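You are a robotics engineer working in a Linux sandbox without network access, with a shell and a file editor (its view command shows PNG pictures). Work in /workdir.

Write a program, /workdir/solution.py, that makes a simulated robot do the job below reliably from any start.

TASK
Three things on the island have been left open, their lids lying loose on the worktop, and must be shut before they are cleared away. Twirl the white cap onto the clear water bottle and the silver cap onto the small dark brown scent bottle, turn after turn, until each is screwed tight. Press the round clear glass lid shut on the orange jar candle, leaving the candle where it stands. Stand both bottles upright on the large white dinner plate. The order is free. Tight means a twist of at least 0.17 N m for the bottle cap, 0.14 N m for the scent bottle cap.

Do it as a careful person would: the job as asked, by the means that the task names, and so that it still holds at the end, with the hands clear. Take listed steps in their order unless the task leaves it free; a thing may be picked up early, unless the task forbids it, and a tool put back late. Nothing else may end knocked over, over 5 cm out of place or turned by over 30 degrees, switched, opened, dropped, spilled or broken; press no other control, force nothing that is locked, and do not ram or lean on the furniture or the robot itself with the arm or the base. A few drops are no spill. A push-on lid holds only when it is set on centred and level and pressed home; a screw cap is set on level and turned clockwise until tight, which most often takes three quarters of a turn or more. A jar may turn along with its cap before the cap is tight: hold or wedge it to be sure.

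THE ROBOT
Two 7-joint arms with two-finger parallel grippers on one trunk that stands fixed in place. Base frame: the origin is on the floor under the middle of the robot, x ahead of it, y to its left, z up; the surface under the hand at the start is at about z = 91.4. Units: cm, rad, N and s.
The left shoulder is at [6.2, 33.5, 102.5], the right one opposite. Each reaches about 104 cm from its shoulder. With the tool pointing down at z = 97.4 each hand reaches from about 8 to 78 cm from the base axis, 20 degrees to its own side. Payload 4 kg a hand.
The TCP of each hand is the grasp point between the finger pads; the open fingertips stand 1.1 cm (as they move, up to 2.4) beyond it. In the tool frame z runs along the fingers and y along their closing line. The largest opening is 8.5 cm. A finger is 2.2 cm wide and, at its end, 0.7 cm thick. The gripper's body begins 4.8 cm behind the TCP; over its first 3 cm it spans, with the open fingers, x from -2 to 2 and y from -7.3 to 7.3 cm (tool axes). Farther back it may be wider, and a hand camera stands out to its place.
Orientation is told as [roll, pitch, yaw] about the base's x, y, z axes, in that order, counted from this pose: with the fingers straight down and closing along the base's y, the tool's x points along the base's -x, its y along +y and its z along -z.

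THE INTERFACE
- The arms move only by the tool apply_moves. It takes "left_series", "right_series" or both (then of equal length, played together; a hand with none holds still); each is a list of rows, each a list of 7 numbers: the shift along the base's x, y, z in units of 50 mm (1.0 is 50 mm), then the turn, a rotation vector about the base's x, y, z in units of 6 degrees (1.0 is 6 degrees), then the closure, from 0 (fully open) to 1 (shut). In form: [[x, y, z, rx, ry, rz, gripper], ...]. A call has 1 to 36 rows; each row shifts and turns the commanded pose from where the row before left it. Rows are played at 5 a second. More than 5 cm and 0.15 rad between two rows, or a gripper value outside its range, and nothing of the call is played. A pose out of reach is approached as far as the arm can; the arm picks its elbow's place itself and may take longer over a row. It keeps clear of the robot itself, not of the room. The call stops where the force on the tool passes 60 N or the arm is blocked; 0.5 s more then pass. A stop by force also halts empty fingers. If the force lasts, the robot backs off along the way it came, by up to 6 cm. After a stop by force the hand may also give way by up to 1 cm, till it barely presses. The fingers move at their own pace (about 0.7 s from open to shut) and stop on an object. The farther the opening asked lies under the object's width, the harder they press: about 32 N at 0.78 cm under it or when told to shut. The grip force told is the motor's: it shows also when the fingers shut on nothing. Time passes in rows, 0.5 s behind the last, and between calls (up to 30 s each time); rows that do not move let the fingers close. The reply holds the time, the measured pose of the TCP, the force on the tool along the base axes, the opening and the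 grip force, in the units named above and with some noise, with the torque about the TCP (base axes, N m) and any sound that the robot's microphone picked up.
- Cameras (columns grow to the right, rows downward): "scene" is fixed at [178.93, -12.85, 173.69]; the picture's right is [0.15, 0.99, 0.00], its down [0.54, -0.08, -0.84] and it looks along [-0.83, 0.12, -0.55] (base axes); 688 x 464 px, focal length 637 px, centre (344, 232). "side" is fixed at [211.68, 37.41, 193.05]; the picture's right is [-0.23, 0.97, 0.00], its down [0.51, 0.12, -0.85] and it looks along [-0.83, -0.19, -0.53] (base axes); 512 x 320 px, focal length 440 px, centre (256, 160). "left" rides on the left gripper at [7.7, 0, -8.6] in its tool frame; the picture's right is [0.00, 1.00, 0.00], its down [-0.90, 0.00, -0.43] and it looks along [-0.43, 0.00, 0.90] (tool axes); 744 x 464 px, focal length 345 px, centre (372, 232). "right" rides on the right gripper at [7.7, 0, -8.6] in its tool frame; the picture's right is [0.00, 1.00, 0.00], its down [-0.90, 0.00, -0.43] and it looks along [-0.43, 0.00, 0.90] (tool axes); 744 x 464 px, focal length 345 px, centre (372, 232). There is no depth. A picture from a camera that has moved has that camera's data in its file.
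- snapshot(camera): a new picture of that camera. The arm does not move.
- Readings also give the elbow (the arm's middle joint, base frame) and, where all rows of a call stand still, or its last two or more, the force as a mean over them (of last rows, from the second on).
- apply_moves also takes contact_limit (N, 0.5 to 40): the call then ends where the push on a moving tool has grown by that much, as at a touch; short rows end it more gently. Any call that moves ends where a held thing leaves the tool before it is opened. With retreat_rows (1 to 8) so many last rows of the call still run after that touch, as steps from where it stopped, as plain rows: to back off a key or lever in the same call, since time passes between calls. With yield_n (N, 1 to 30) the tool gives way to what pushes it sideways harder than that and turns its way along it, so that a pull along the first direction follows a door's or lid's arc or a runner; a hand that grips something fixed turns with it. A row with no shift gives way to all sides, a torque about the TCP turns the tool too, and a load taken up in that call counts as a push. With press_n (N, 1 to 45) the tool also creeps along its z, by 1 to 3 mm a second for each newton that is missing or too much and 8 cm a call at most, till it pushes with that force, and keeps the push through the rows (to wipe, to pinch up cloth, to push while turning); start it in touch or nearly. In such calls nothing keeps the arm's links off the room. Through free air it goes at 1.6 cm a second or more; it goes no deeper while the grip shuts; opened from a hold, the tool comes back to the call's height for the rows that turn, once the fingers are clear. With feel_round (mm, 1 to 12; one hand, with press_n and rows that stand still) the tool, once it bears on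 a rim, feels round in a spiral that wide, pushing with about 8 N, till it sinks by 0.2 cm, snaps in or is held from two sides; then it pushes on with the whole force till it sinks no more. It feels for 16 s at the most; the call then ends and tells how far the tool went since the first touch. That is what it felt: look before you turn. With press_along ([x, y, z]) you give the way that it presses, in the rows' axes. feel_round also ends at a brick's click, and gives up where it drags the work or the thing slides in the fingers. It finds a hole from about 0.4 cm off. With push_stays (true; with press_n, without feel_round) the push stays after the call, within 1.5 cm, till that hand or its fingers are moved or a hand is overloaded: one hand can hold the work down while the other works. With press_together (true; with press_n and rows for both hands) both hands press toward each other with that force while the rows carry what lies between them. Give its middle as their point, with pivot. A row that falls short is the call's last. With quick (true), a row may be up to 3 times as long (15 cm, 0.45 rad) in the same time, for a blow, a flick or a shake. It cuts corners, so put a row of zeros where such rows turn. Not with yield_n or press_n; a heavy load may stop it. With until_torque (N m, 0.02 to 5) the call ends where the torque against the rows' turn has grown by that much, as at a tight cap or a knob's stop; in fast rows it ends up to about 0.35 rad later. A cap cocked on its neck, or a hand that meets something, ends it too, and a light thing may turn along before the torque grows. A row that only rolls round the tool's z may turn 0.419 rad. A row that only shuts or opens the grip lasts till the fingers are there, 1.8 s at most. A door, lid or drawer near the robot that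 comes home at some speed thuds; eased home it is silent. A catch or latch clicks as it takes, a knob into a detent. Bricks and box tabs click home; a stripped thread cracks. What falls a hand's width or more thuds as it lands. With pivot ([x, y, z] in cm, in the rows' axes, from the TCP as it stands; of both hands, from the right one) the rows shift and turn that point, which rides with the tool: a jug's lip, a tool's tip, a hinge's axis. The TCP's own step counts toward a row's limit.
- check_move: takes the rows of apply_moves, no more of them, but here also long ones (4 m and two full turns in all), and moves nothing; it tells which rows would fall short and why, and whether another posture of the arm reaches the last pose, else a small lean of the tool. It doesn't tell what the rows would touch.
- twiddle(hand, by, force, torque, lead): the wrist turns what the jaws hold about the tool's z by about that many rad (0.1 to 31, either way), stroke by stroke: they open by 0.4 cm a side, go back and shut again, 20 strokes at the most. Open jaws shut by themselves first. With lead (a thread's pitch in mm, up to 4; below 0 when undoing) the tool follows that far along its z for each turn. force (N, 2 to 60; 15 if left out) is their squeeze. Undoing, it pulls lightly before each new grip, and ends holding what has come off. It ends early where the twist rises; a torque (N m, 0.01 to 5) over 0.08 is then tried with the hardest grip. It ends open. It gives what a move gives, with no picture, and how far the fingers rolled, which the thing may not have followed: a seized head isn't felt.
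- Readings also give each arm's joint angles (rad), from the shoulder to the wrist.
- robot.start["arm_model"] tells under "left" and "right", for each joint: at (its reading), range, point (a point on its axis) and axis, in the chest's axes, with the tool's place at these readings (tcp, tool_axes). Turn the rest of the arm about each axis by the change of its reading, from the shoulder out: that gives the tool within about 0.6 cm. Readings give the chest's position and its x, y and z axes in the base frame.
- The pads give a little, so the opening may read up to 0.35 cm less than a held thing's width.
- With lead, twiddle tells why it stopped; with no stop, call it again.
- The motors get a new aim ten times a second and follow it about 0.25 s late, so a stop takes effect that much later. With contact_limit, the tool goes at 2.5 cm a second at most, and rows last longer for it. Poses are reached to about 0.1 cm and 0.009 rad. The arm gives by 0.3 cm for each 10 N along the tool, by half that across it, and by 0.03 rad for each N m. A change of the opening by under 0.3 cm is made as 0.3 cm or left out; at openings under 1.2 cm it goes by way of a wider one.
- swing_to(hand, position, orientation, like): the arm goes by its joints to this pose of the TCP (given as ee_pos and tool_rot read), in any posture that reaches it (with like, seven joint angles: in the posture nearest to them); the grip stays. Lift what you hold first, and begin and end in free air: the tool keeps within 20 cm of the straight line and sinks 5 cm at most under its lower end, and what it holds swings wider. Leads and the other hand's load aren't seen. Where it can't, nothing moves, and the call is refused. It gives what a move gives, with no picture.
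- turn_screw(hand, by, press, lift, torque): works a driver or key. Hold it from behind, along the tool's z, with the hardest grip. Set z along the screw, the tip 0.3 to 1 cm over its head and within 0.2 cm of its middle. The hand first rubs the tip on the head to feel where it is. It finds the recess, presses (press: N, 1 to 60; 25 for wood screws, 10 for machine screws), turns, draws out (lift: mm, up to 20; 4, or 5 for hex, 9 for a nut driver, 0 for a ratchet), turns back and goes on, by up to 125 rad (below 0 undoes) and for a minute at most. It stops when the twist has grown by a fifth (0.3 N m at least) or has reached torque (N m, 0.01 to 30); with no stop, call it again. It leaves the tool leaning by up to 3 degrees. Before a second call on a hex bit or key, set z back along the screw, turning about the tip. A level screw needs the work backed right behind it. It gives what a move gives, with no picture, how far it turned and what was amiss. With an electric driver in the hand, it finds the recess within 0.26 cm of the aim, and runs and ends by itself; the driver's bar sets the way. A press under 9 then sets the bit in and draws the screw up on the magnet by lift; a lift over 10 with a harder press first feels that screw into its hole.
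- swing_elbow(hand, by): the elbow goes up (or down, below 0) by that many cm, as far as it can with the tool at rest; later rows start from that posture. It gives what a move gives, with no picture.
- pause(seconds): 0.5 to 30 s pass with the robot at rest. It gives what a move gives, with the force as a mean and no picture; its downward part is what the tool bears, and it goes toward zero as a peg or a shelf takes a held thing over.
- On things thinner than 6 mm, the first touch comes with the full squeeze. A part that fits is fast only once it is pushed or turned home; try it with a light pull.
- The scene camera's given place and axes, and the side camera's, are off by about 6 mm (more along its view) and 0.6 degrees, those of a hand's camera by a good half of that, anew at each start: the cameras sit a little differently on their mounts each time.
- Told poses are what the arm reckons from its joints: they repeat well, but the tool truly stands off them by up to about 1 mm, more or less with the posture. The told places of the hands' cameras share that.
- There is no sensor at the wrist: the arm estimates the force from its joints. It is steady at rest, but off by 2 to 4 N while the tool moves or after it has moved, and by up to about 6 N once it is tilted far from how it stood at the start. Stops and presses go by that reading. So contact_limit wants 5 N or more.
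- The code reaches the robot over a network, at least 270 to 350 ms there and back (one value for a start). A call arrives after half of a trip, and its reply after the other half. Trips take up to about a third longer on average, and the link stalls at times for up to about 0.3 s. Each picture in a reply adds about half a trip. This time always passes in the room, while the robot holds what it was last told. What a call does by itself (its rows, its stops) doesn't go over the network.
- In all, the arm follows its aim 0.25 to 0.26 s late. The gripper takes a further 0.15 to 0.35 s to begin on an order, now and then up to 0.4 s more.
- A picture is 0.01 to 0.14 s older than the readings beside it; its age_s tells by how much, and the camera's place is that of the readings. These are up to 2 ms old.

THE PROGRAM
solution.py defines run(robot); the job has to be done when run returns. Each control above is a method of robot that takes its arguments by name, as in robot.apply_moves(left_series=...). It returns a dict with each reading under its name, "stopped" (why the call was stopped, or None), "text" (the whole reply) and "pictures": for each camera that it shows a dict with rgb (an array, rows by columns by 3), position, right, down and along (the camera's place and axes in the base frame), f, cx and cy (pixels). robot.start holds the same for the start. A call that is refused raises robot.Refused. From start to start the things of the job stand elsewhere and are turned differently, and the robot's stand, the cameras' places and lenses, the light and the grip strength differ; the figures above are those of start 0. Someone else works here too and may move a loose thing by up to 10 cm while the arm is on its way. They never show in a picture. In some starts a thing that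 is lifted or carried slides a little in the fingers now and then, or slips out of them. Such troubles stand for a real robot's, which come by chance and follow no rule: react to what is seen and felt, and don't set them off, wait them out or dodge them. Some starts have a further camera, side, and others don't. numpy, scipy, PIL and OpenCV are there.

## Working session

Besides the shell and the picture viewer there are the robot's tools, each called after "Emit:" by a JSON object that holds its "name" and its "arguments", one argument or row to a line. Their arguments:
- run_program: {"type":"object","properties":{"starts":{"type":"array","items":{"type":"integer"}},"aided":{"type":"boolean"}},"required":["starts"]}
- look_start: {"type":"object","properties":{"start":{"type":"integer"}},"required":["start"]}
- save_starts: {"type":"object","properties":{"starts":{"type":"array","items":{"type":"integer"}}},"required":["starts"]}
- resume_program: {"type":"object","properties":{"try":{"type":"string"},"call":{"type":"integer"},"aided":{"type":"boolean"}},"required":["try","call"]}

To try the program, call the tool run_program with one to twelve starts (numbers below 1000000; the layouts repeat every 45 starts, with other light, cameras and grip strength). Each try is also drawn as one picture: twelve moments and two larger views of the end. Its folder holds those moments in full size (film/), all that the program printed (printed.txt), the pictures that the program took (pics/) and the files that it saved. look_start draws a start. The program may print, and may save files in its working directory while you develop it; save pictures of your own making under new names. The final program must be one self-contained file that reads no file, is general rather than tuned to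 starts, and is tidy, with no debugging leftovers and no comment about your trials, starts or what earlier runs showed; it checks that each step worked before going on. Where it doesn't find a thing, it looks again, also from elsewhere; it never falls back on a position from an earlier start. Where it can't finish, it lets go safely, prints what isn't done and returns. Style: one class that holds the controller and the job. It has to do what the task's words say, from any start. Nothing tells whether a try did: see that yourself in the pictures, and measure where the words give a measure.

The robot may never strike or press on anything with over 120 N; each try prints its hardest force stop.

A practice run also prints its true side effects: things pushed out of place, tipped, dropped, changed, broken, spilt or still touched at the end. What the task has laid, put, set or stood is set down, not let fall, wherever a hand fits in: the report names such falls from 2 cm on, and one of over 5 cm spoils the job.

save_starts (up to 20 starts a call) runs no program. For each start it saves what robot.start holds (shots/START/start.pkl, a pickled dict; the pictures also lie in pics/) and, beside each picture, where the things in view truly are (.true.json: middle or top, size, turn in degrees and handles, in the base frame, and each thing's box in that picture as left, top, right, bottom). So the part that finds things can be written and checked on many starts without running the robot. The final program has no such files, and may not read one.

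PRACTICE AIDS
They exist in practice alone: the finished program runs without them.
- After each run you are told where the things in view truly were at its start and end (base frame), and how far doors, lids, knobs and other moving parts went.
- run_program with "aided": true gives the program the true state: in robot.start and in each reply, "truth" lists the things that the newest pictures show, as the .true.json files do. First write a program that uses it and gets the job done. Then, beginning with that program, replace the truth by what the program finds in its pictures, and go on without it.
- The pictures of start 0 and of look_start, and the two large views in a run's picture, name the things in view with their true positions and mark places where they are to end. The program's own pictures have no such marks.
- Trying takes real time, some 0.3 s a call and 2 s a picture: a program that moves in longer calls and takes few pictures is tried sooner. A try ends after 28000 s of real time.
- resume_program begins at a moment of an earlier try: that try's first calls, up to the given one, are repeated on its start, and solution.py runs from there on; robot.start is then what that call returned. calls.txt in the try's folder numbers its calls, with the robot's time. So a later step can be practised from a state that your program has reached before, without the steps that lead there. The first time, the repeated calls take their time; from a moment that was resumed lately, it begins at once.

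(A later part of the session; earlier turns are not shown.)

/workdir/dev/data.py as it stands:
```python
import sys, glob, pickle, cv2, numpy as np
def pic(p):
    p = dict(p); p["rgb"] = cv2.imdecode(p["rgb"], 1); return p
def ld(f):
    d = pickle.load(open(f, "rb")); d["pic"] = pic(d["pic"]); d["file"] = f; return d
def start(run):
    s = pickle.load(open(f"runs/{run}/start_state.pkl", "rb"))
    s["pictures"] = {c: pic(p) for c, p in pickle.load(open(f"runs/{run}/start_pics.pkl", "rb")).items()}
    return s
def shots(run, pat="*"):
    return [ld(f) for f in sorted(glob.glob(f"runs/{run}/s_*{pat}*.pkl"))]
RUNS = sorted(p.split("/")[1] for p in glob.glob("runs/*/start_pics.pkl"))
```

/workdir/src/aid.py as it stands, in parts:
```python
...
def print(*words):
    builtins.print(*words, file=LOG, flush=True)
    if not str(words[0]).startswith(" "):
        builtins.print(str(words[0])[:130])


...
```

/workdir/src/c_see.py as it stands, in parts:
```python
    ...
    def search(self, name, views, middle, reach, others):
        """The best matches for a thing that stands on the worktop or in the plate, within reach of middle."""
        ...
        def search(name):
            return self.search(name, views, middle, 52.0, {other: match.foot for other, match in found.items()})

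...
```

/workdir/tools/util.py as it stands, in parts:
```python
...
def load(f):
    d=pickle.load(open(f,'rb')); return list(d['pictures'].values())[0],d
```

```bash
cd /workdir; sed -n 1,100p runs/021_start70/log.txt | cut -c1-330
```

```text
  #1 t=5 survey/fly l  p=[42.12, 17.99, 134.03] w=8.51 gf=0 F=[-0.3, 1.1, -0.9] q=[0.5, -0.0, 0.1, 1.1, 0.1, 1.7, -0.2]  (6s)
  #3 t=8 survey/fly l  p=[67.92, 12.0, 131.11] w=8.51 gf=0 F=[0.8, 2.5, -1.2] q=[0.5, 0.3, 0.2, 0.9, -0.0, 1.1, -0.1]  (3s)
  #5 t=14 fly/swing l  p=[29.17, 60.63, 128.42] w=8.51 gf=0 F=[-0.3, -1.5, -0.6] q=[-0.7, -0.0, 0.2, 1.1, 0.0, 1.8, 0.0]  (7s)
  #6 t=19 survey/fly r  p=[42.05, -17.99, 134.01] w=8.51 gf=0 F=[-1.2, 0.6, -3.9] q=[0.5, -0.0, 0.0, 1.0, 0.1, 1.7, -0.2]  (6s)
  #8 t=22 survey/fly r  p=[68.02, -11.92, 131.06] w=8.51 gf=0 F=[-2.3, 1.1, -1.8] q=[0.4, 0.3, 0.1, 0.9, 0.0, 1.1, -0.1]  (2s)
   mounts {'left': [0.28, -0.16, -0.83, -0.1, -0.09, -0.05], 'right': [-0.09, 0.12, -0.67, -0.36, -0.09, -0.01]}
   found dinner plate [69.0, 10.4, 91.4] s=1.27 err=[0.15, 0.0, 0.0]
   found jar candle [39.2, -16.6, 91.4] s=1.27 err=[0.05, -0.05, 0.0]
   found scent bottle [33.7, 1.6, 91.4] s=1.18 err=[0.1, 0.05, 0.0] yaw err -2
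   found water bottle [52.2, -28.2, 91.4] s=1.34 err=[0.0, 0.0, 0.0]
   found glass lid [75.0, -30.0, 91.4] s=1.19 err=[0.05, -0.05, 0.0]
   found white cap [32.7, -29.9, 91.4] s=1.26 err=[0.05, 0.1, 0.0]
   found silver cap [32.7, 10.0, 91.4] s=1.20 err=[0.1, 0.05, 0.0]
   missing [] 22s
  #10 t=50 fly/swing r  p=[29.04, -60.57, 128.37] w=8.51 gf=0 F=[0.5, 0.1, 0.7] q=[-0.6, -0.0, 0.3, 1.1, -0.0, 1.8, 0.0]  (27s)
  #11 t=55 take/fly l  p=[53.78, -20.43, 124.43] w=8.51 gf=0 F=[0.5, 2.1, -1.9] q=[0.3, 0.7, -0.4, 1.0, -1.2, 1.2, 1.6]  (6s)
  #14 t=59 cap_bottle/take l  p=[53.74, -20.35, 99.56] w=8.51 gf=0 F=[2.5, 1.6, -2.5] q=[0.2, 1.0, -0.4, 1.3, -1.3, 1.0, 2.2]  (4s)
   saw water bottle [52.3, -28.2, 91.4] s=0.74 err=[0.05, 0.0, 0.0]
  #16 t=62 cap_bottle/take l  p=[52.28, -28.2, 98.11] w=8.51 gf=0 F=[1.0, 2.0, -1.8] q=[0.3, 1.1, -0.4, 1.2, -1.3, 0.9, 2.2]  (4s)
  #17 t=64 shut_on/set_jaws l  p=[52.25, -28.15, 98.2] w=5.87 gf=8 F=[1.1, 2.4, -1.9] q=[0.3, 1.1, -0.4, 1.2, -1.3, 0.9, 2.2]  (3s)
  #18 t=65 shut_on/set_jaws l  p=[52.25, -28.14, 98.21] w=5.81 gf=14 F=[0.8, 2.0, -2.0] q=[0.3, 1.1, -0.4, 1.2, -1.3, 0.9, 2.2]  (4s)
  #19 t=66 shut_on/set_jaws l  p=[52.26, -28.13, 98.22] w=5.72 gf=24 F=[1.0, 2.1, -1.8] q=[0.3, 1.1, -0.4, 1.2, -1.3, 0.9, 2.2]  (2s)
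  #20 t=69 take/fly r  p=[32.72, -29.84, 124.48] w=8.51 gf=0 F=[-0.2, -0.7, -0.4] q=[-0.2, -0.1, -0.3, 1.3, -0.0, 1.9, 0.0]  (6s)
  #21 t=71 take/set_jaws r  p=[32.7, -29.97, 124.47] w=4.93 gf=0 F=[-0.2, -0.6, -0.2] q=[-0.2, -0.1, -0.3, 1.3, -0.0, 1.9, 0.0]  (4s)
  #24 t=74 cap_bottle/take r  p=[32.69, -29.83, 97.5] w=4.93 gf=0 F=[0.1, 1.0, -1.5] q=[-0.2, 0.0, -0.3, 2.1, 0.0, 1.0, -0.0]  (5s)
   saw white cap [32.7, -29.9, 91.4] s=1.19 err=[0.1, 0.1, 0.0]
  #26 t=76 cap_bottle/take r  p=[32.64, -29.91, 94.04] w=4.93 gf=0 F=[-0.8, 0.9, -0.1] q=[-0.1, 0.1, -0.3, 2.2, 0.0, 0.9, -0.0]  (3s)
  #27 t=78 shut_on/set_jaws r  p=[32.61, -29.92, 94.0] w=3.12 gf=25 F=[-0.1, 1.2, -0.1] q=[-0.1, 0.1, -0.3, 2.2, 0.0, 0.9, -0.0]  (3s)
  #28 t=82 cap_bottle/carry r  p=[49.26, -28.44, 115.37] w=3.12 gf=25 F=[-1.0, 0.9, 0.1] q=[-0.1, 0.3, -0.3, 1.1, 0.1, 1.7, -0.1]  (14s)
   slide white cap 0.00 err [0.12, -0.04, 0.07]
   saw water bottle [52.2, -28.2, 91.4] s=1.18 err=[0.03, 0.14, 0.0]
  #30 t=85 set_cap_on/carry r  p=[52.25, -28.22, 112.78] w=3.12 gf=26 F=[-1.4, 1.1, 1.8] q=[-0.1, 0.4, -0.3, 1.1, 0.1, 1.6, -0.1]  (6s)
  #31 t=86 set_cap_on/settle r  p=[52.11, -28.13, 112.78] w=3.12 gf=26 F=[-1.2, 1.3, 1.3] q=[-0.1, 0.4, -0.3, 1.1, 0.1, 1.6, -0.1]  (4s)
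  #32 t=88 set_cap_on/lower r {'contact_limit': 6.0} p=[52.17, -28.14, 112.29] w=3.12 gf=25 F=[-1.4, 1.6, 2.4] q=[-0.1, 0.4, -0.3, 1.1, 0.1, 1.6, -0.1] stopped in row 6 (right hand): touch (6s)
  #33 t=105 cap_bottle/set_cap_on r {'press_n': 8, 'feel_round': 4} p=[52.1, -28.05, 112.26] w=3.12 gf=25 F=[1.5, -2.3, 6.5] q=[-0.1, 0.4, -0.3, 1.2, 0.1, 1.6, -0.1] the right tool went since the first touch: [-0.06, 0.05, 0.02] (57s)
  #34 t=107 shut_a_bottle/cap_bottle r  p=[51.99, -28.12, 114.3] w=3.12 gf=26 F=[-0.4, -1.1, -2.5] q=[-0.1, 0.4, -0.3, 1.1, 0.1, 1.7, -0.1]  (5s)
  #35 t=108 cap_bottle/unwind r  p=[52.01, -28.14, 114.34] w=3.12 gf=24 F=[-1.6, -0.3, -2.0] q=[-0.1, 0.4, -0.3, 1.1, 0.1, 1.7, -0.0]  (3s)
  #36 t=109 cap_bottle/carry r  p=[49.29, -28.45, 115.26] w=3.12 gf=25 F=[-1.4, -0.5, -1.3] q=[-0.1, 0.3, -0.3, 1.2, 0.1, 1.7, -0.1]  (3s)
   slide white cap 0.04 err [0.07, -0.03, 0.02]
   saw water bottle [52.1, -28.3, 91.4] s=1.18 err=[-0.07, -0.02, 0.07]
  #38 t=112 set_cap_on/carry r  p=[52.06, -28.31, 112.84] w=3.12 gf=25 F=[-0.5, 0.1, -0.6] q=[-0.1, 0.4, -0.3, 1.1, 0.1, 1.6, -0.1]  (4s)
  #39 t=114 set_cap_on/lower r {'contact_limit': 6.0} p=[52.07, -28.28, 112.3] w=3.12 gf=25 F=[-0.4, 0.1, 0.4] q=[-0.1, 0.4, -0.3, 1.2, 0.1, 1.6, -0.1] stopped in row 6 (right hand): touch (4s)
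  #40 t=132 cap_bottle/set_cap_on r {'press_n': 8, 'feel_round': 4} p=[52.07, -28.43, 112.26] w=3.12 gf=24 F=[-1.0, 0.4, 7.6] q=[-0.1, 0.4, -0.3, 1.2, 0.1, 1.6, -0.1] the right tool went since the first touch: [0.01, -0.1, -0.03] (41s)
  #41 t=133 shut_a_bottle/cap_bottle r  p=[52.03, -28.43, 114.24] w=3.12 gf=25 F=[-0.7, 1.0, -1.9] q=[-0.1, 0.4, -0.3, 1.1, 0.1, 1.7, -0.1]  (3s)
  #42 t=134 cap_bottle/unwind r  p=[52.03, -28.42, 114.24] w=3.12 gf=25 F=[-1.1, 0.4, -1.6] q=[-0.1, 0.4, -0.3, 1.1, 0.1, 1.7, -0.0]  (2s)
  #43 t=136 cap_bottle/carry r  p=[49.23, -28.54, 115.25] w=3.12 gf=24 F=[0.2, -0.9, -1.9] q=[-0.1, 0.3, -0.3, 1.2, 0.1, 1.7, -0.1]  (3s)
   slide white cap -0.08 err [0.11, -0.03, -0.01]
   saw water bottle [52.2, -28.4, 91.3] s=1.16 err=[0.05, -0.06, 0.04]
  #45 t=138 set_cap_on/carry r  p=[52.15, -28.38, 112.83] w=3.12 gf=25 F=[-1.0, -0.5, -1.0] q=[-0.1, 0.4, -0.3, 1.1, 0.1, 1.6, -0.1]  (5s)
  #46 t=140 set_cap_on/lower r {'contact_limit': 6.0} p=[52.17, -28.35, 112.29] w=3.12 gf=25 F=[-1.1, -0.5, 0.5] q=[-0.1, 0.4, -0.3, 1.2, 0.1, 1.6, -0.1] stopped in row 7 (right hand): touch (5s)
  #47 t=150 cap_bottle/set_cap_on r {'press_n': 8, 'feel_round': 4} p=[51.93, -28.63, 111.66] w=3.12 gf=25 F=[-0.1, -0.1, -1.6] q=[-0.1, 0.4, -0.2, 1.2, 0.1, 1.6, -0.0] the right tool went since the first touch: [-0.25, -0.29, -0.59]; stopped in row 3 (right hand): it sank and bears again, or is held from two sides; the commande
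FAULT undo water bottle
  #48 t=180 twirl/twirl r {'by': 12.0, 'torque': 0.32, 'lead': 3.0} p=[51.87, -28.57, 111.44] w=4.75 gf=0 F=[0.3, -0.3, 0.1] q=[0.0, 0.3, -0.0, 1.2, -0.0, 1.6, -0.7] fingers rolled: 4.381; strokes: 4; stopped: the twist at the wrist rose to the torque asked for (67s)
  #49 t=218 twirl/twirl r {'by': -14.0, 'lead': -3.0} p=[51.89, -28.7, 112.39] w=3.17 gf=26 F=[-0.5, -1.6, -1.1] q=[-0.5, 0.6, -1.3, 1.2, 0.6, 1.7, 3.1] fingers rolled: -7.348; strokes: 4; stopped: it has come off its thread and is still held (85s)
  #50 t=219 twirl/set_jaws r  p=[51.9, -28.71, 112.38] w=3.17 gf=27 F=[-0.5, -1.6, -1.1] q=[-0.5, 0.6, -1.3, 1.2, 0.6, 1.7, 3.1]  (3s)
  #51 t=221 shut_a_bottle/cap_bottle r  p=[51.92, -28.74, 114.94] w=3.17 gf=27 F=[-0.3, -1.0, -1.8] q=[-0.5, 0.6, -1.3, 1.1, 0.6, 1.8, 3.1]  (3s)
  #52 t=227 cap_bottle/unwind r  p=[51.93, -28.66, 114.87] w=3.17 gf=27 F=[-0.2, -0.5, -2.0] q=[-0.2, 0.4, -0.6, 1.1, 0.2, 1.7, 0.3]  (14s)
  #53 t=229 cap_bottle/carry r  p=[49.21, -28.48, 115.27] w=3.17 gf=26 F=[0.4, -1.7, -1.0] q=[-0.2, 0.3, -0.5, 1.2, 0.1, 1.7, -0.1]  (6s)
   slide white cap 0.16 err [0.08, 0.03, 0.05]
   saw water bottle [52.1, -28.4, 91.4] s=1.15 err=[0.03, 0.02, -0.04]
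  #55 t=232 set_cap_on/carry r  p=[52.03, -28.48, 112.94] w=3.17 gf=27 F=[1.4, 0.9, 0.4] q=[-0.2, 0.4, -0.4, 1.1, 0.2, 1.6, -0.1]  (5s)
  #56 t=233 set_cap_on/settle r  p=[52.05, -28.36, 112.88] w=3.17 gf=27 F=[1.1, 0.4, -0.2] q=[-0.2, 0.4, -0.4, 1.1, 0.2, 1.6, -0.1]  (2s)
  #57 t=235 set_cap_on/lower r {'contact_limit': 6.0} p=[52.09, -28.33, 112.38] w=3.17 gf=27 F=[0.3, 1.2, 1.1] q=[-0.2, 0.4, -0.4, 1.1, 0.2, 1.6, -0.1] stopped in row 6 (right hand): touch (5s)
  #58 t=252 cap_bottle/set_cap_on r {'press_n': 8, 'feel_round': 4} p=[52.07, -28.37, 112.35] w=3.17 gf=27 F=[0.5, 1.0, 7.3] q=[-0.2, 0.4, -0.4, 1.2, 0.2, 1.6, -0.1] the right tool went since the first touch: [-0.03, -0.05, -0.01] (45s)
  #59 t=254 shut_a_bottle/cap_bottle r  p=[52.06, -28.51, 114.33] w=3.17 gf=27 F=[-1.3, 1.0, -2.1] q=[-0.2, 0.4, -0.4, 1.1, 0.2, 1.7, -0.1]  (4s)
  #60 t=255 cap_bottle/unwind r  p=[52.03, -28.54, 114.39] w=3.17 gf=28 F=[-1.7, 1.2, -0.8] q=[-0.2, 0.4, -0.4, 1.1, 0.2, 1.7, -0.0]  (2s)
  #61 t=257 cap_bottle/carry r  p=[49.22, -28.51, 115.26] w=3.17 gf=26 F=[0.0, -0.5, -0.5] q=[-0.2, 0.3, -0.4, 1.2, 0.1, 1.7, -0.1]  (4s)
Setback: the white cap does not screw on.
  #62 t=261 touch_down/lower r {'contact_limit': 6.0} p=[49.27, -28.47, 110.5] w=3.17 gf=26 F=[-0.4, 0.3, -1.1] q=[-0.2, 0.3, -0.4, 1.3, 0.1, 1.5, -0.1] stopped in row 16 (right hand): touch (11s)
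  #63 t=263 touch_down/lower r {'contact_limit': 6.0} p=[49.2, -28.45, 110.19] w=3.17 gf=27 F=[-1.7, 0.4, 0.0] q=[-0.2, 0.3, -0.4, 1.3, 0.1, 1.5, -0.1] stopped in row 3 (right hand): touch (4s)
  #64 t=264 let_go/set_jaws r  p=[49.25, -28.53, 110.2] w=4.95 gf=0 F=[0.0, 0.4, -1.3] q=[-0.2, 0.3, -0.4, 1.3, 0.1, 1.5, -0.1] heard: thud (3s)
  #65 t=266 put_down/let_go r  p=[49.26, -28.48, 114.19] w=4.95 gf=0 F=[-0.5, -0.2, -1.1] q=[-0.2, 0.3, -0.4, 1.2, 0.1, 1.6, -0.1] heard: thud, thud (3s)
  #66 t=267 clear_hands/rise r  p=[49.24, -28.48, 124.44] w=4.95 gf=0 F=[-1.4, 0.3, -1.0] q=[-0.2, 0.2, -0.4, 1.0, 0.1, 1.8, -0.1]  (4s)
  #67 t=271 park/fly r  p=[29.27, -60.52, 128.39] w=4.95 gf=0 F=[-0.3, -0.2, -0.4] q=[-0.7, -0.0, 0.1, 1.1, 0.0, 1.8, -0.0]  (7s)
  #68 t=272 let_go/set_jaws l  p=[52.28, -28.15, 98.15] w=8.51 gf=0 F=[2.3, 2.3, -1.8] q=[0.3, 1.1, -0.4, 1.2, -1.3, 0.9, 2.2]  (2s)
  #69 t=274 put_down/let_go l  p=[53.06, -24.29, 98.83] w=8.51 gf=0 F=[1.8, 1.3, -1.8] q=[0.3, 1.1, -0.4, 1.3, -1.3, 1.0, 2.2]  (2s)
  #70 t=276 clear_hands/rise l  p=[53.04, -24.3, 124.43] w=8.47 gf=0 F=[0.8, 2.4, -2.1] q=[0.3, 0.8, -0.4, 0.9, -1.2, 1.1, 1.6]  (3s)
  #71 t=279 survey/fly l  p=[41.97, 18.01, 134.05] w=8.47 gf=0 F=[0.2, 2.0, -0.5] q=[0.3, -0.0, -0.2, 1.0, 0.1, 1.7, -0.2]  (5s)
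  #73 t=282 survey/fly l  p=[68.02, 11.97, 131.02] w=8.51 gf=0 F=[-0.8, 2.5, -0.1] q=[0.3, 0.4, -0.1, 0.8, 0.2, 1.2, -0.2]  (3s)
  #75 t=286 fly/swing l  p=[29.17, 60.6, 128.41] w=8.51 gf=0 F=[-0.5, 0.5, -1.1] q=[-0.7, -0.0, 0.2, 1.1, -0.0, 1.8, 0.0]  (5s)
  #76 t=291 fly/swing r  p=[42.02, -18.04, 134.03] w=4.95 gf=0 F=[-0.9, 0.4, -1.7] q=[0.3, -0.0, -0.2, 1.0, 0.1, 1.7, -0.2]  (7s)
  #77 t=293 survey/set_jaws r  p=[42.02, -18.03, 134.03] w=8.51 gf=0 F=[-0.9, 0.4, -1.7] q=[0.3, -0.0, -0.2, 1.0, 0.1, 1.7, -0.2]  (2s)
  #79 t=296 survey/fly r  p=[67.93, -12.01, 131.04] w=8.51 gf=0 F=[-2.0, 0.4, -1.5] q=[0.3, 0.4, -0.2, 0.9, 0.2, 1.2, -0.2]  (3s)
   mounts {'left': [0.28, -0.16, -0.83, -0.1, -0.09, -0.05], 'right': [-0.09, 0.12, -0.67, -0.36, -0.09, -0.01], 'scene': [-0.11, 0.18, -0.27, 0.45, 0.36, 0.05]}
   found dinner plate [69.1, 10.4, 91.4] s=1.23 err=[0.2, 0.0, 0.0]
   found jar candle [39.2, -16.7, 91.4] s=1.17 err=[0.05, -0.1, 0.0]
   found scent bottle [33.7, 1.6, 91.4] s=0.94 err=[0.1, 0.05, 0.0] yaw err 2
   found water bottle [52.2, -28.2, 91.4] s=1.15 err=[0.05, -0.15, 0.0]
   found glass lid [75.1, -30.0, 91.4] s=1.10 err=[0.1, 0.0, 0.0]
   found white cap [110.0, -48.3, 91.4] s=0.48 err=[60.8, -19.8, -21.1]
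   found silver cap [32.7, 9.9, 91.4] s=1.10 err=[0.1, -0.1, 0.0]
   missing ['white cap'] 13s
  #81 t=313 fly/swing r  p=[29.09, -60.59, 128.42] w=8.51 gf=0 F=[0.6, -0.4, -0.2] q=[-0.7, -0.0, 0.2, 1.1, 0.0, 1.8, 0.0]  (18s)
  #82 t=318 fly/swing l  p=[34.04, 8.02, 127.95] w=8.47 gf=0 F=[0.3, 0.8, -1.3] q=[0.1, -0.0, -0.6, 1.2, 0.0, 1.7, -0.0]  (6s)
  #84 t=321 survey/fly l  p=[51.93, 29.89, 129.07] w=8.51 gf=0 F=[-1.1, 1.5, -1.4] q=[-0.1, -0.0, -0.3, 1.3, 0.2, 1.3, -0.4]  (4s)
  #86 t=325 fly/swing l  p=[61.95, -8.14, 128.97] w=8.47 gf=0 F=[0.7, 0.8, -1.8] q=[0.6, 0.5, -0.0, 0.7, 0.0, 1.3, -0.0]  (4s)
  #88 t=328 survey/fly l  p=[82.05, 18.11, 127.02] w=8.51 gf=0 F=[0.7, 2.2, -1.4] q=[0.2, 0.5, 0.1, 1.0, -0.1, 0.7, 0.0]  (3s)
  #90 t=333 fly/swing l  p=[29.12, 60.6, 128.43] w=8.51 gf=0 F=[1.3, 0.3, 0.0] q=[-0.7, -0.0, 0.1, 1.1, 0.0, 1.8, 0.0]  (5s)
  #91 t=338 fly/swing r  p=[33.99, -8.01, 127.98] w=8.51 gf=0 F=[-1.9, -0.4, -1.8] q=[0.1, -0.0, -0.6, 1.2, 0.0, 1.7, -0.0]  (6s)
  #93 t=342 survey/fly r  p=[52.03, -29.92, 129.07] w=8.51 gf=0 F=[-0.3, -0.9, -1.9] q=[-0.1, -0.0, -0.3, 1.3, 0.2, 1.3, -0.4]  (4s)
```

```bash
cd /workdir; cat tools/intool.py; cat tools/show.py; cat > /tmp/q.py <<'E'
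import pickle,sys,numpy as np
from scipy.spatial.transform import Rotation
for f in sys.argv[1:]:
    d=pickle.load(open(f,'rb'))
    s=d['state']; h=d['camera']
    R=Rotation.from_euler('xyz',s[h+'_tool_rot']).as_matrix()@np.diag([-1.,1,-1]); p=np.array(s[h+'_ee_pos'])
    print(f, p, s[h+'_tool_rot'], s[h+'_opening'])
    for n,t in d['truth'].items():
        if 'cap' in n or 'water' in n:
            print('  ',n,t['centre'],t['foot_top_z'],t['tilt'],'in tool',((np.array(t['centre'])-p)@R).round(2))
    print('  held',{k:(v and (v[0],np.round(v[2],2))) for k,v in d['held'].items()})
E
python /tmp/q.py runs/021_start70/s_025* runs/021_start70/s_029* runs/021_start70/s_037* runs/021_start70/s_044* runs/021_start70/s_054*
```

```text
import sys, glob, pickle, numpy as np
from scipy.spatial.transform import Rotation
run, name, hand = sys.argv[1:4]
for f in sorted(glob.glob(f"runs/{run}/s_*.pkl")):
    d = pickle.load(open(f, "rb")); t = d["truth"].get(name); s = d["state"]
    if t and d["held"][hand] and d["held"][hand][0] == name:
        R = Rotation.from_euler("xyz", s[hand + "_tool_rot"]).as_matrix() @ np.diag([-1., 1, -1])
        print(f.split("/")[-1], s["clock"], t["centre"], t["yaw"], t["tilt"], t["foot_top_z"], ((np.array(t["centre"]) - s[hand + "_ee_pos"]) @ R).round(2), s[hand + "_opening"])
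import sys,pickle,cv2,numpy as np
# usage: show.py cols scale pkl...
n=int(sys.argv[1]); sc=float(sys.argv[2]); ims=[]
for f in sys.argv[3:]:
    d=pickle.load(open(f,'rb')); im=cv2.imdecode(d['pic']['rgb'],1)[:,:,::-1]
    im=cv2.resize(np.ascontiguousarray(im),(int(744*sc),int(464*sc)),interpolation=cv2.INTER_AREA)
    cv2.putText(im,'/'.join(f.split('/')[-2:]),(4,14),0,0.45,(0,255,255),1); ims.append(im)
while len(ims)%n: ims.append(ims[0]*0)
cv2.imwrite('view/a.png',np.vstack([np.hstack(ims[i:i+n]) for i in range(0,len(ims),n)]))
runs/021_start70/s_025_right_confirm.pkl [ 32.69 -29.83  97.5 ] [0.002, 0.0, -3.026] 4.93
   water bottle [52.2, -28.3, 100.6] [91.4, 109.7] 0 in tool [19.56  0.74 -3.1 ]
   white cap [32.6, -30.0, 92.0] [91.4, 92.6] 0 in tool [-0.11  0.15  5.5 ]
   silver cap [32.6, 10.0, 92.2] [91.4, 93.0] 0 in tool [  4.5  -39.59   5.22]
  held {'left': ('water bottle', array([-6.68, -0.  ,  1.36])), 'right': None}
runs/021_start70/s_029_right_set_cap_on.pkl [ 49.26 -28.44 115.37] [0.004, -0.005, -3.035] 3.12
   water bottle [52.2, -28.3, 100.6] [91.4, 109.7] 0 in tool [ 3.01  0.11 14.76]
   white cap [49.2, -28.4, 113.4] [112.7, 114.0] 1 in tool [-0.05 -0.05  1.97]
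   silver cap [32.6, 10.0, 92.2] [91.4, 93.0] 0 in tool [-12.36 -40.09  23.07]
  held {'left': ('water bottle', array([-6.68, -0.  ,  1.36])), 'right': ('white cap', array([0.07, 0.  , 2.6 ]))}
runs/021_start70/s_037_right_set_cap_on.pkl [ 49.29 -28.45 115.26] [-0.003, 0.003, -3.032] 3.12
   water bottle [52.2, -28.3, 100.6] [91.3, 109.9] 2 in tool [ 2.86  0.21 14.67]
   white cap [49.3, -28.4, 113.3] [112.6, 113.9] 1 in tool [ 0.01 -0.04  1.96]
   silver cap [32.6, 10.0, 92.2] [91.4, 93.0] 0 in tool [-12.45 -39.98  23.14]
  held {'left': ('water bottle', array([-6.68, -0.  ,  1.36])), 'right': ('white cap', array([0.07, 0.  , 2.6 ]))}
runs/021_start70/s_044_right_set_cap_on.pkl [ 49.23 -28.54 115.25] [0.001, 0.003, -3.037] 3.12
   water bottle [52.2, -28.3, 100.6] [91.3, 109.9] 1 in tool [ 2.93  0.06 14.66]
   white cap [49.2, -28.5, 113.3] [112.7, 113.9] 1 in tool [-0.03 -0.04  1.95]
   silver cap [32.6, 10.0, 92.2] [91.4, 93.0] 0 in tool [-12.58 -40.09  22.97]
  held {'left': ('water bottle', array([-6.68, -0.  ,  1.36])), 'right': ('white cap', array([0.07, 0.  , 2.64]))}
runs/021_start70/s_054_right_set_cap_on.pkl [ 49.21 -28.48 115.27] [-0.002, 0.0, -3.038] 3.17
   water bottle [52.1, -28.4, 100.6] [91.4, 109.9] 2 in tool [ 2.88  0.25 14.67]
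   white cap [49.2, -28.5, 113.2] [112.5, 113.9] 1 in tool [-0.01  0.02  2.07]
   silver cap [32.6, 10.0, 92.2] [91.4, 93.0] 0 in tool [-12.54 -39.95  23.15]
  held {'left': ('water bottle', array([-6.68, -0.  ,  1.36])), 'right': ('white cap', array([0.07, 0.  , 2.56]))}
```

```bash
cd /workdir; cat > dev/capstats.py <<'E'
import glob,re,sys,pickle,numpy as np
from scipy.spatial.transform import Rotation
rows=[]
for log in sorted(glob.glob('runs/0[12]*/log.txt')):
    if int(log[5:8])<int(sys.argv[1]): continue
    L=open(log).read().split('\n')
    for i,l in enumerate(L):
        if 'set_cap_on/lower' in l:
            j=i
            while 'saw' not in L[j] and j>0: j-=1
            name='W' if 'water' in L[j] else 'S'
            err=re.search(r'err=(\[.*?\])',L[j]); hand=l.split()[3]
            nxt=L[i+1]
            if 'feel_round' in nxt:
                m=re.search(r'first touch: (\[.*?\])',nxt)
                d=eval(m.group(1)) if m else [0,0,0]
                res='feel OK' if d[2]<-0.25 else 'FAIL'
            else: d=None; res='direct'
            print(log[5:-8],name,hand,res,d,err and err.group(1))
E
python dev/capstats.py 15 > /tmp/cs.txt; awk '{print $2,$4}' /tmp/cs.txt | sort | uniq -c; grep -v direct /tmp/cs.txt
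```

```text
      3 S FAIL
     14 S direct
     18 S feel
      9 W FAIL
     19 W direct
     15 W feel
016_start26 W r feel OK [0.0, -0.26, -0.61] [-0.34, -0.04, -0.01]
016_start26 S l feel OK [-0.21, 0.03, -1.04] [0.09, 0.27, -0.03]
016_start27 S l feel OK [0.09, 0.14, -1.03] [-0.14, -0.13, -0.06]
016_start28 S l feel OK [-0.24, -0.14, -1.05] [0.19, 0.1, -0.0]
016_start29 S l feel OK [-0.23, 0.12, -1.05] [0.17, 0.01, -0.09]
016_start30 S l feel OK [0.05, 0.11, -1.01] [-0.14, -0.13, -0.06]
016_start31 W r FAIL [0.08, 0.0, 0.02] [0.31, 0.21, -0.06]
016_start31 S l feel OK [-0.25, 0.28, -1.03] [0.05, -0.14, -0.0]
016_start32 S l feel OK [-0.27, 0.11, -0.95] [0.27, 0.05, 0.0]
016_start33 W r FAIL [-0.06, -0.04, 0.0] [0.08, -0.15, 0.0]
016_start33 S r feel OK [-0.04, -0.25, -1.04] [0.08, 0.23, -0.04]
016_start34 W r feel OK [-0.07, 0.09, -0.63] [0.02, 0.04, 0.0]
016_start37 S l feel OK [0.18, -0.2, -1.03] [0.03, 0.26, 0.02]
019_start33 S r FAIL [0.04, 0.05, -0.01] [-0.1, -0.24, 0.03]
019_start40 W r feel OK [-0.21, 0.1, -0.6] [0.02, -0.24, -0.08]
019_start44 W r feel OK [-0.02, 0.0, -0.6] [0.06, -0.14, -0.08]
019_start60 W r feel OK [0.0, 0.06, -0.63] [-0.07, -0.16, -0.01]
019_start61 S r feel OK [-0.06, -0.01, -1.03] [0.01, -0.15, -0.0]
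019_start62 W r FAIL [-0.03, -0.02, -0.01] [-0.13, 0.12, 0.0]
019_start62 S l feel OK [-0.21, -0.08, -1.02] [0.09, 0.2, 0.01]
019_start64 S l feel OK [0.07, 0.14, -1.03] [-0.12, -0.21, -0.1]
019_start65 W r feel OK [-0.15, -0.33, -0.6] [-0.12, 0.14, 0.02]
019_start65 S l FAIL [0.07, 0.13, 0.01] [0.16, 0.05, 0.0]
020_start39 W r FAIL [-0.04, 0.01, 0.0] [0.1, -0.17, -0.02]
020_start39 S l feel OK [0.11, 0.12, -1.05] [-0.19, -0.18, -0.13]
020_start66 S l feel OK [-0.18, 0.0, -1.02] [0.13, 0.11, 0.0]
020_start67 W r FAIL [-0.06, 0.04, -0.01] [-0.04, -0.04, 0.0]
020_start68 W r feel OK [-0.29, -0.14, -0.64] [0.16, -0.06, 0.0]
020_start69 W r feel OK [-0.12, -0.32, -0.6] [-0.04, -0.0, 0.0]
020_start69 S l feel OK [-0.23, -0.04, -1.03] [0.03, 0.09, 0.0]
020_start71 W r feel OK [0.01, 0.27, -0.61] [0.12, 0.0, 0.0]
020_start72 W r FAIL [-0.07, -0.04, -0.01] [-0.06, -0.16, -0.12]
020_start72 W r feel OK [0.13, 0.12, -0.64] [0.04, -0.06, -0.07]
020_start72 S l FAIL [0.03, 0.02, -0.1] [-0.11, -0.01, -0.01]
020_start73 W r feel OK [-0.03, -0.4, -0.61] [-0.3, 0.13, -0.06]
020_start73 S l feel OK [-0.18, -0.04, -1.05] [0.09, 0.12, -0.0]
020_start74 S l feel OK [-0.14, -0.11, -1.01] [0.09, 0.21, -0.16]
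020_start76 W r feel OK [0.0, 0.48, -0.64] [0.13, -0.3, -0.03]
020_start76 W r feel OK [-0.07, 0.31, -0.61] [0.13, -0.23, -0.02]
020_start76 S l feel OK [-0.03, 0.1, -0.98] [-0.08, -0.07, 0.0]
021_start68 W r feel OK [0.0, 0.28, -0.66] [0.15, -0.11, 0.08]
021_start70 W r FAIL [-0.06, 0.05, 0.02] [0.03, 0.14, 0.0]
021_start70 W r FAIL [0.01, -0.1, -0.03] [-0.07, -0.02, 0.07]
021_start70 W r feel OK [-0.25, -0.29, -0.59] [0.05, -0.06, 0.04]
021_start70 W r FAIL [-0.03, -0.05, -0.01] [0.03, 0.02, -0.04]
```

```bash
cd /workdir; python tools/show.py 2 1 runs/021_start70/s_029* runs/021_start70/s_037* runs/021_start70/s_044* runs/021_start70/s_054*
```

```text
(no output)
```

View /workdir/view/a.png

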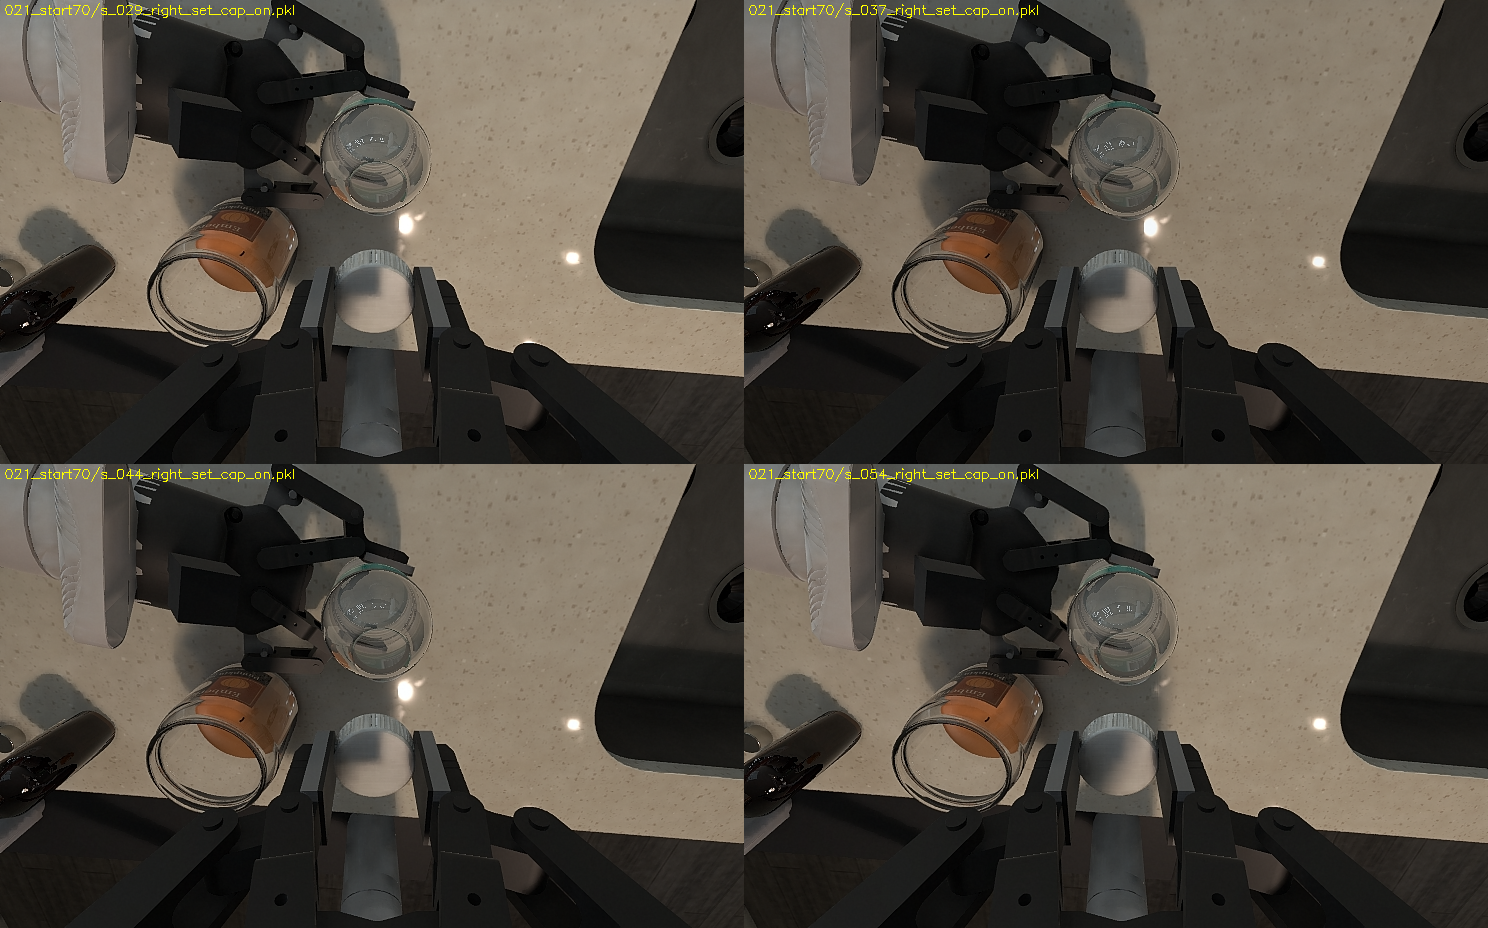

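```bash
cd /workdir; cat dev/replay.py | head -50; ls runs/*/s_*set_cap_on.pkl | wc -l; ls runs/*/s_*set_cap_on.pkl | cut -d/ -f2 | cut -c1-3 | uniq -c
```

```text
# replays saved shots through the solution's vision
import sys, time; sys.path.insert(0, "dev"); sys.path.insert(0, "/tmp")
from data import *
from sol import *
class Rb:
    class Refused(Exception): pass
    def __init__(s, st): s.start = st
def foot(t): return np.array([*t["centre"][:2], t["foot_top_z"][0]])
def shot_of(j, d):
    j.state = dict(j.robot.start, **d["state"]); return j.shot(d["camera"], d["pic"])
def setup(run, full=False):
    j = Job(Rb(start(run))); D = shots(run)
    sv = [d for d in D if d["tag"] == "survey" and d["camera"] in OTHER][:4]
    S = [j.shot(h, j.robot.start["pictures"][h]) for h in OTHER] + [shot_of(j, d) for d in sv]
    for h in OTHER: j.calibrate_hand(h, S)
    T = {}
    for d in sv: T.update(d["truth"])
    if full:
        t = time.time(); found, missing = j.find_all([j.view(s) for s in S], 0.7)
        print(run, "missing", missing, "%.0fs" % (time.time() - t))
        for n, m in found.items(): print("   ", n, "%.2f" % m.score, (m.foot - foot(T[n])).round(2))
        j.place, j.yaw = {n: m.foot for n, m in found.items()}, found[SCENT].yaw
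    else:
        j.place, j.yaw = {n: foot(t) for n, t in T.items()}, np.radians(T[SCENT]["yaw"])
    j.calibrate_scene(j.shot("scene", j.robot.start["pictures"]["scene"]))
    return j, D, T
if __name__ == "__main__":
    for run in sys.argv[1:]:
        j, D, T = setup(run, True)
        print("  scene mount", (j.mount["scene"] * [1, 1, 1, 57, 57, 57]).round(2))
        v = j.view(j.shot("scene", j.robot.start["pictures"]["scene"]))
        for n in (WATER, SCENT, CANDLE, PLATE, LID):
            m = j.refine(n, [v], Match(0, foot(T[n]), j.yaw)); print("     scene", n, "%.2f" % m.score, (m.foot - foot(T[n])).round(2))
119
     17 014
     24 015
     23 016
     22 019
     26 020
      7 021
```

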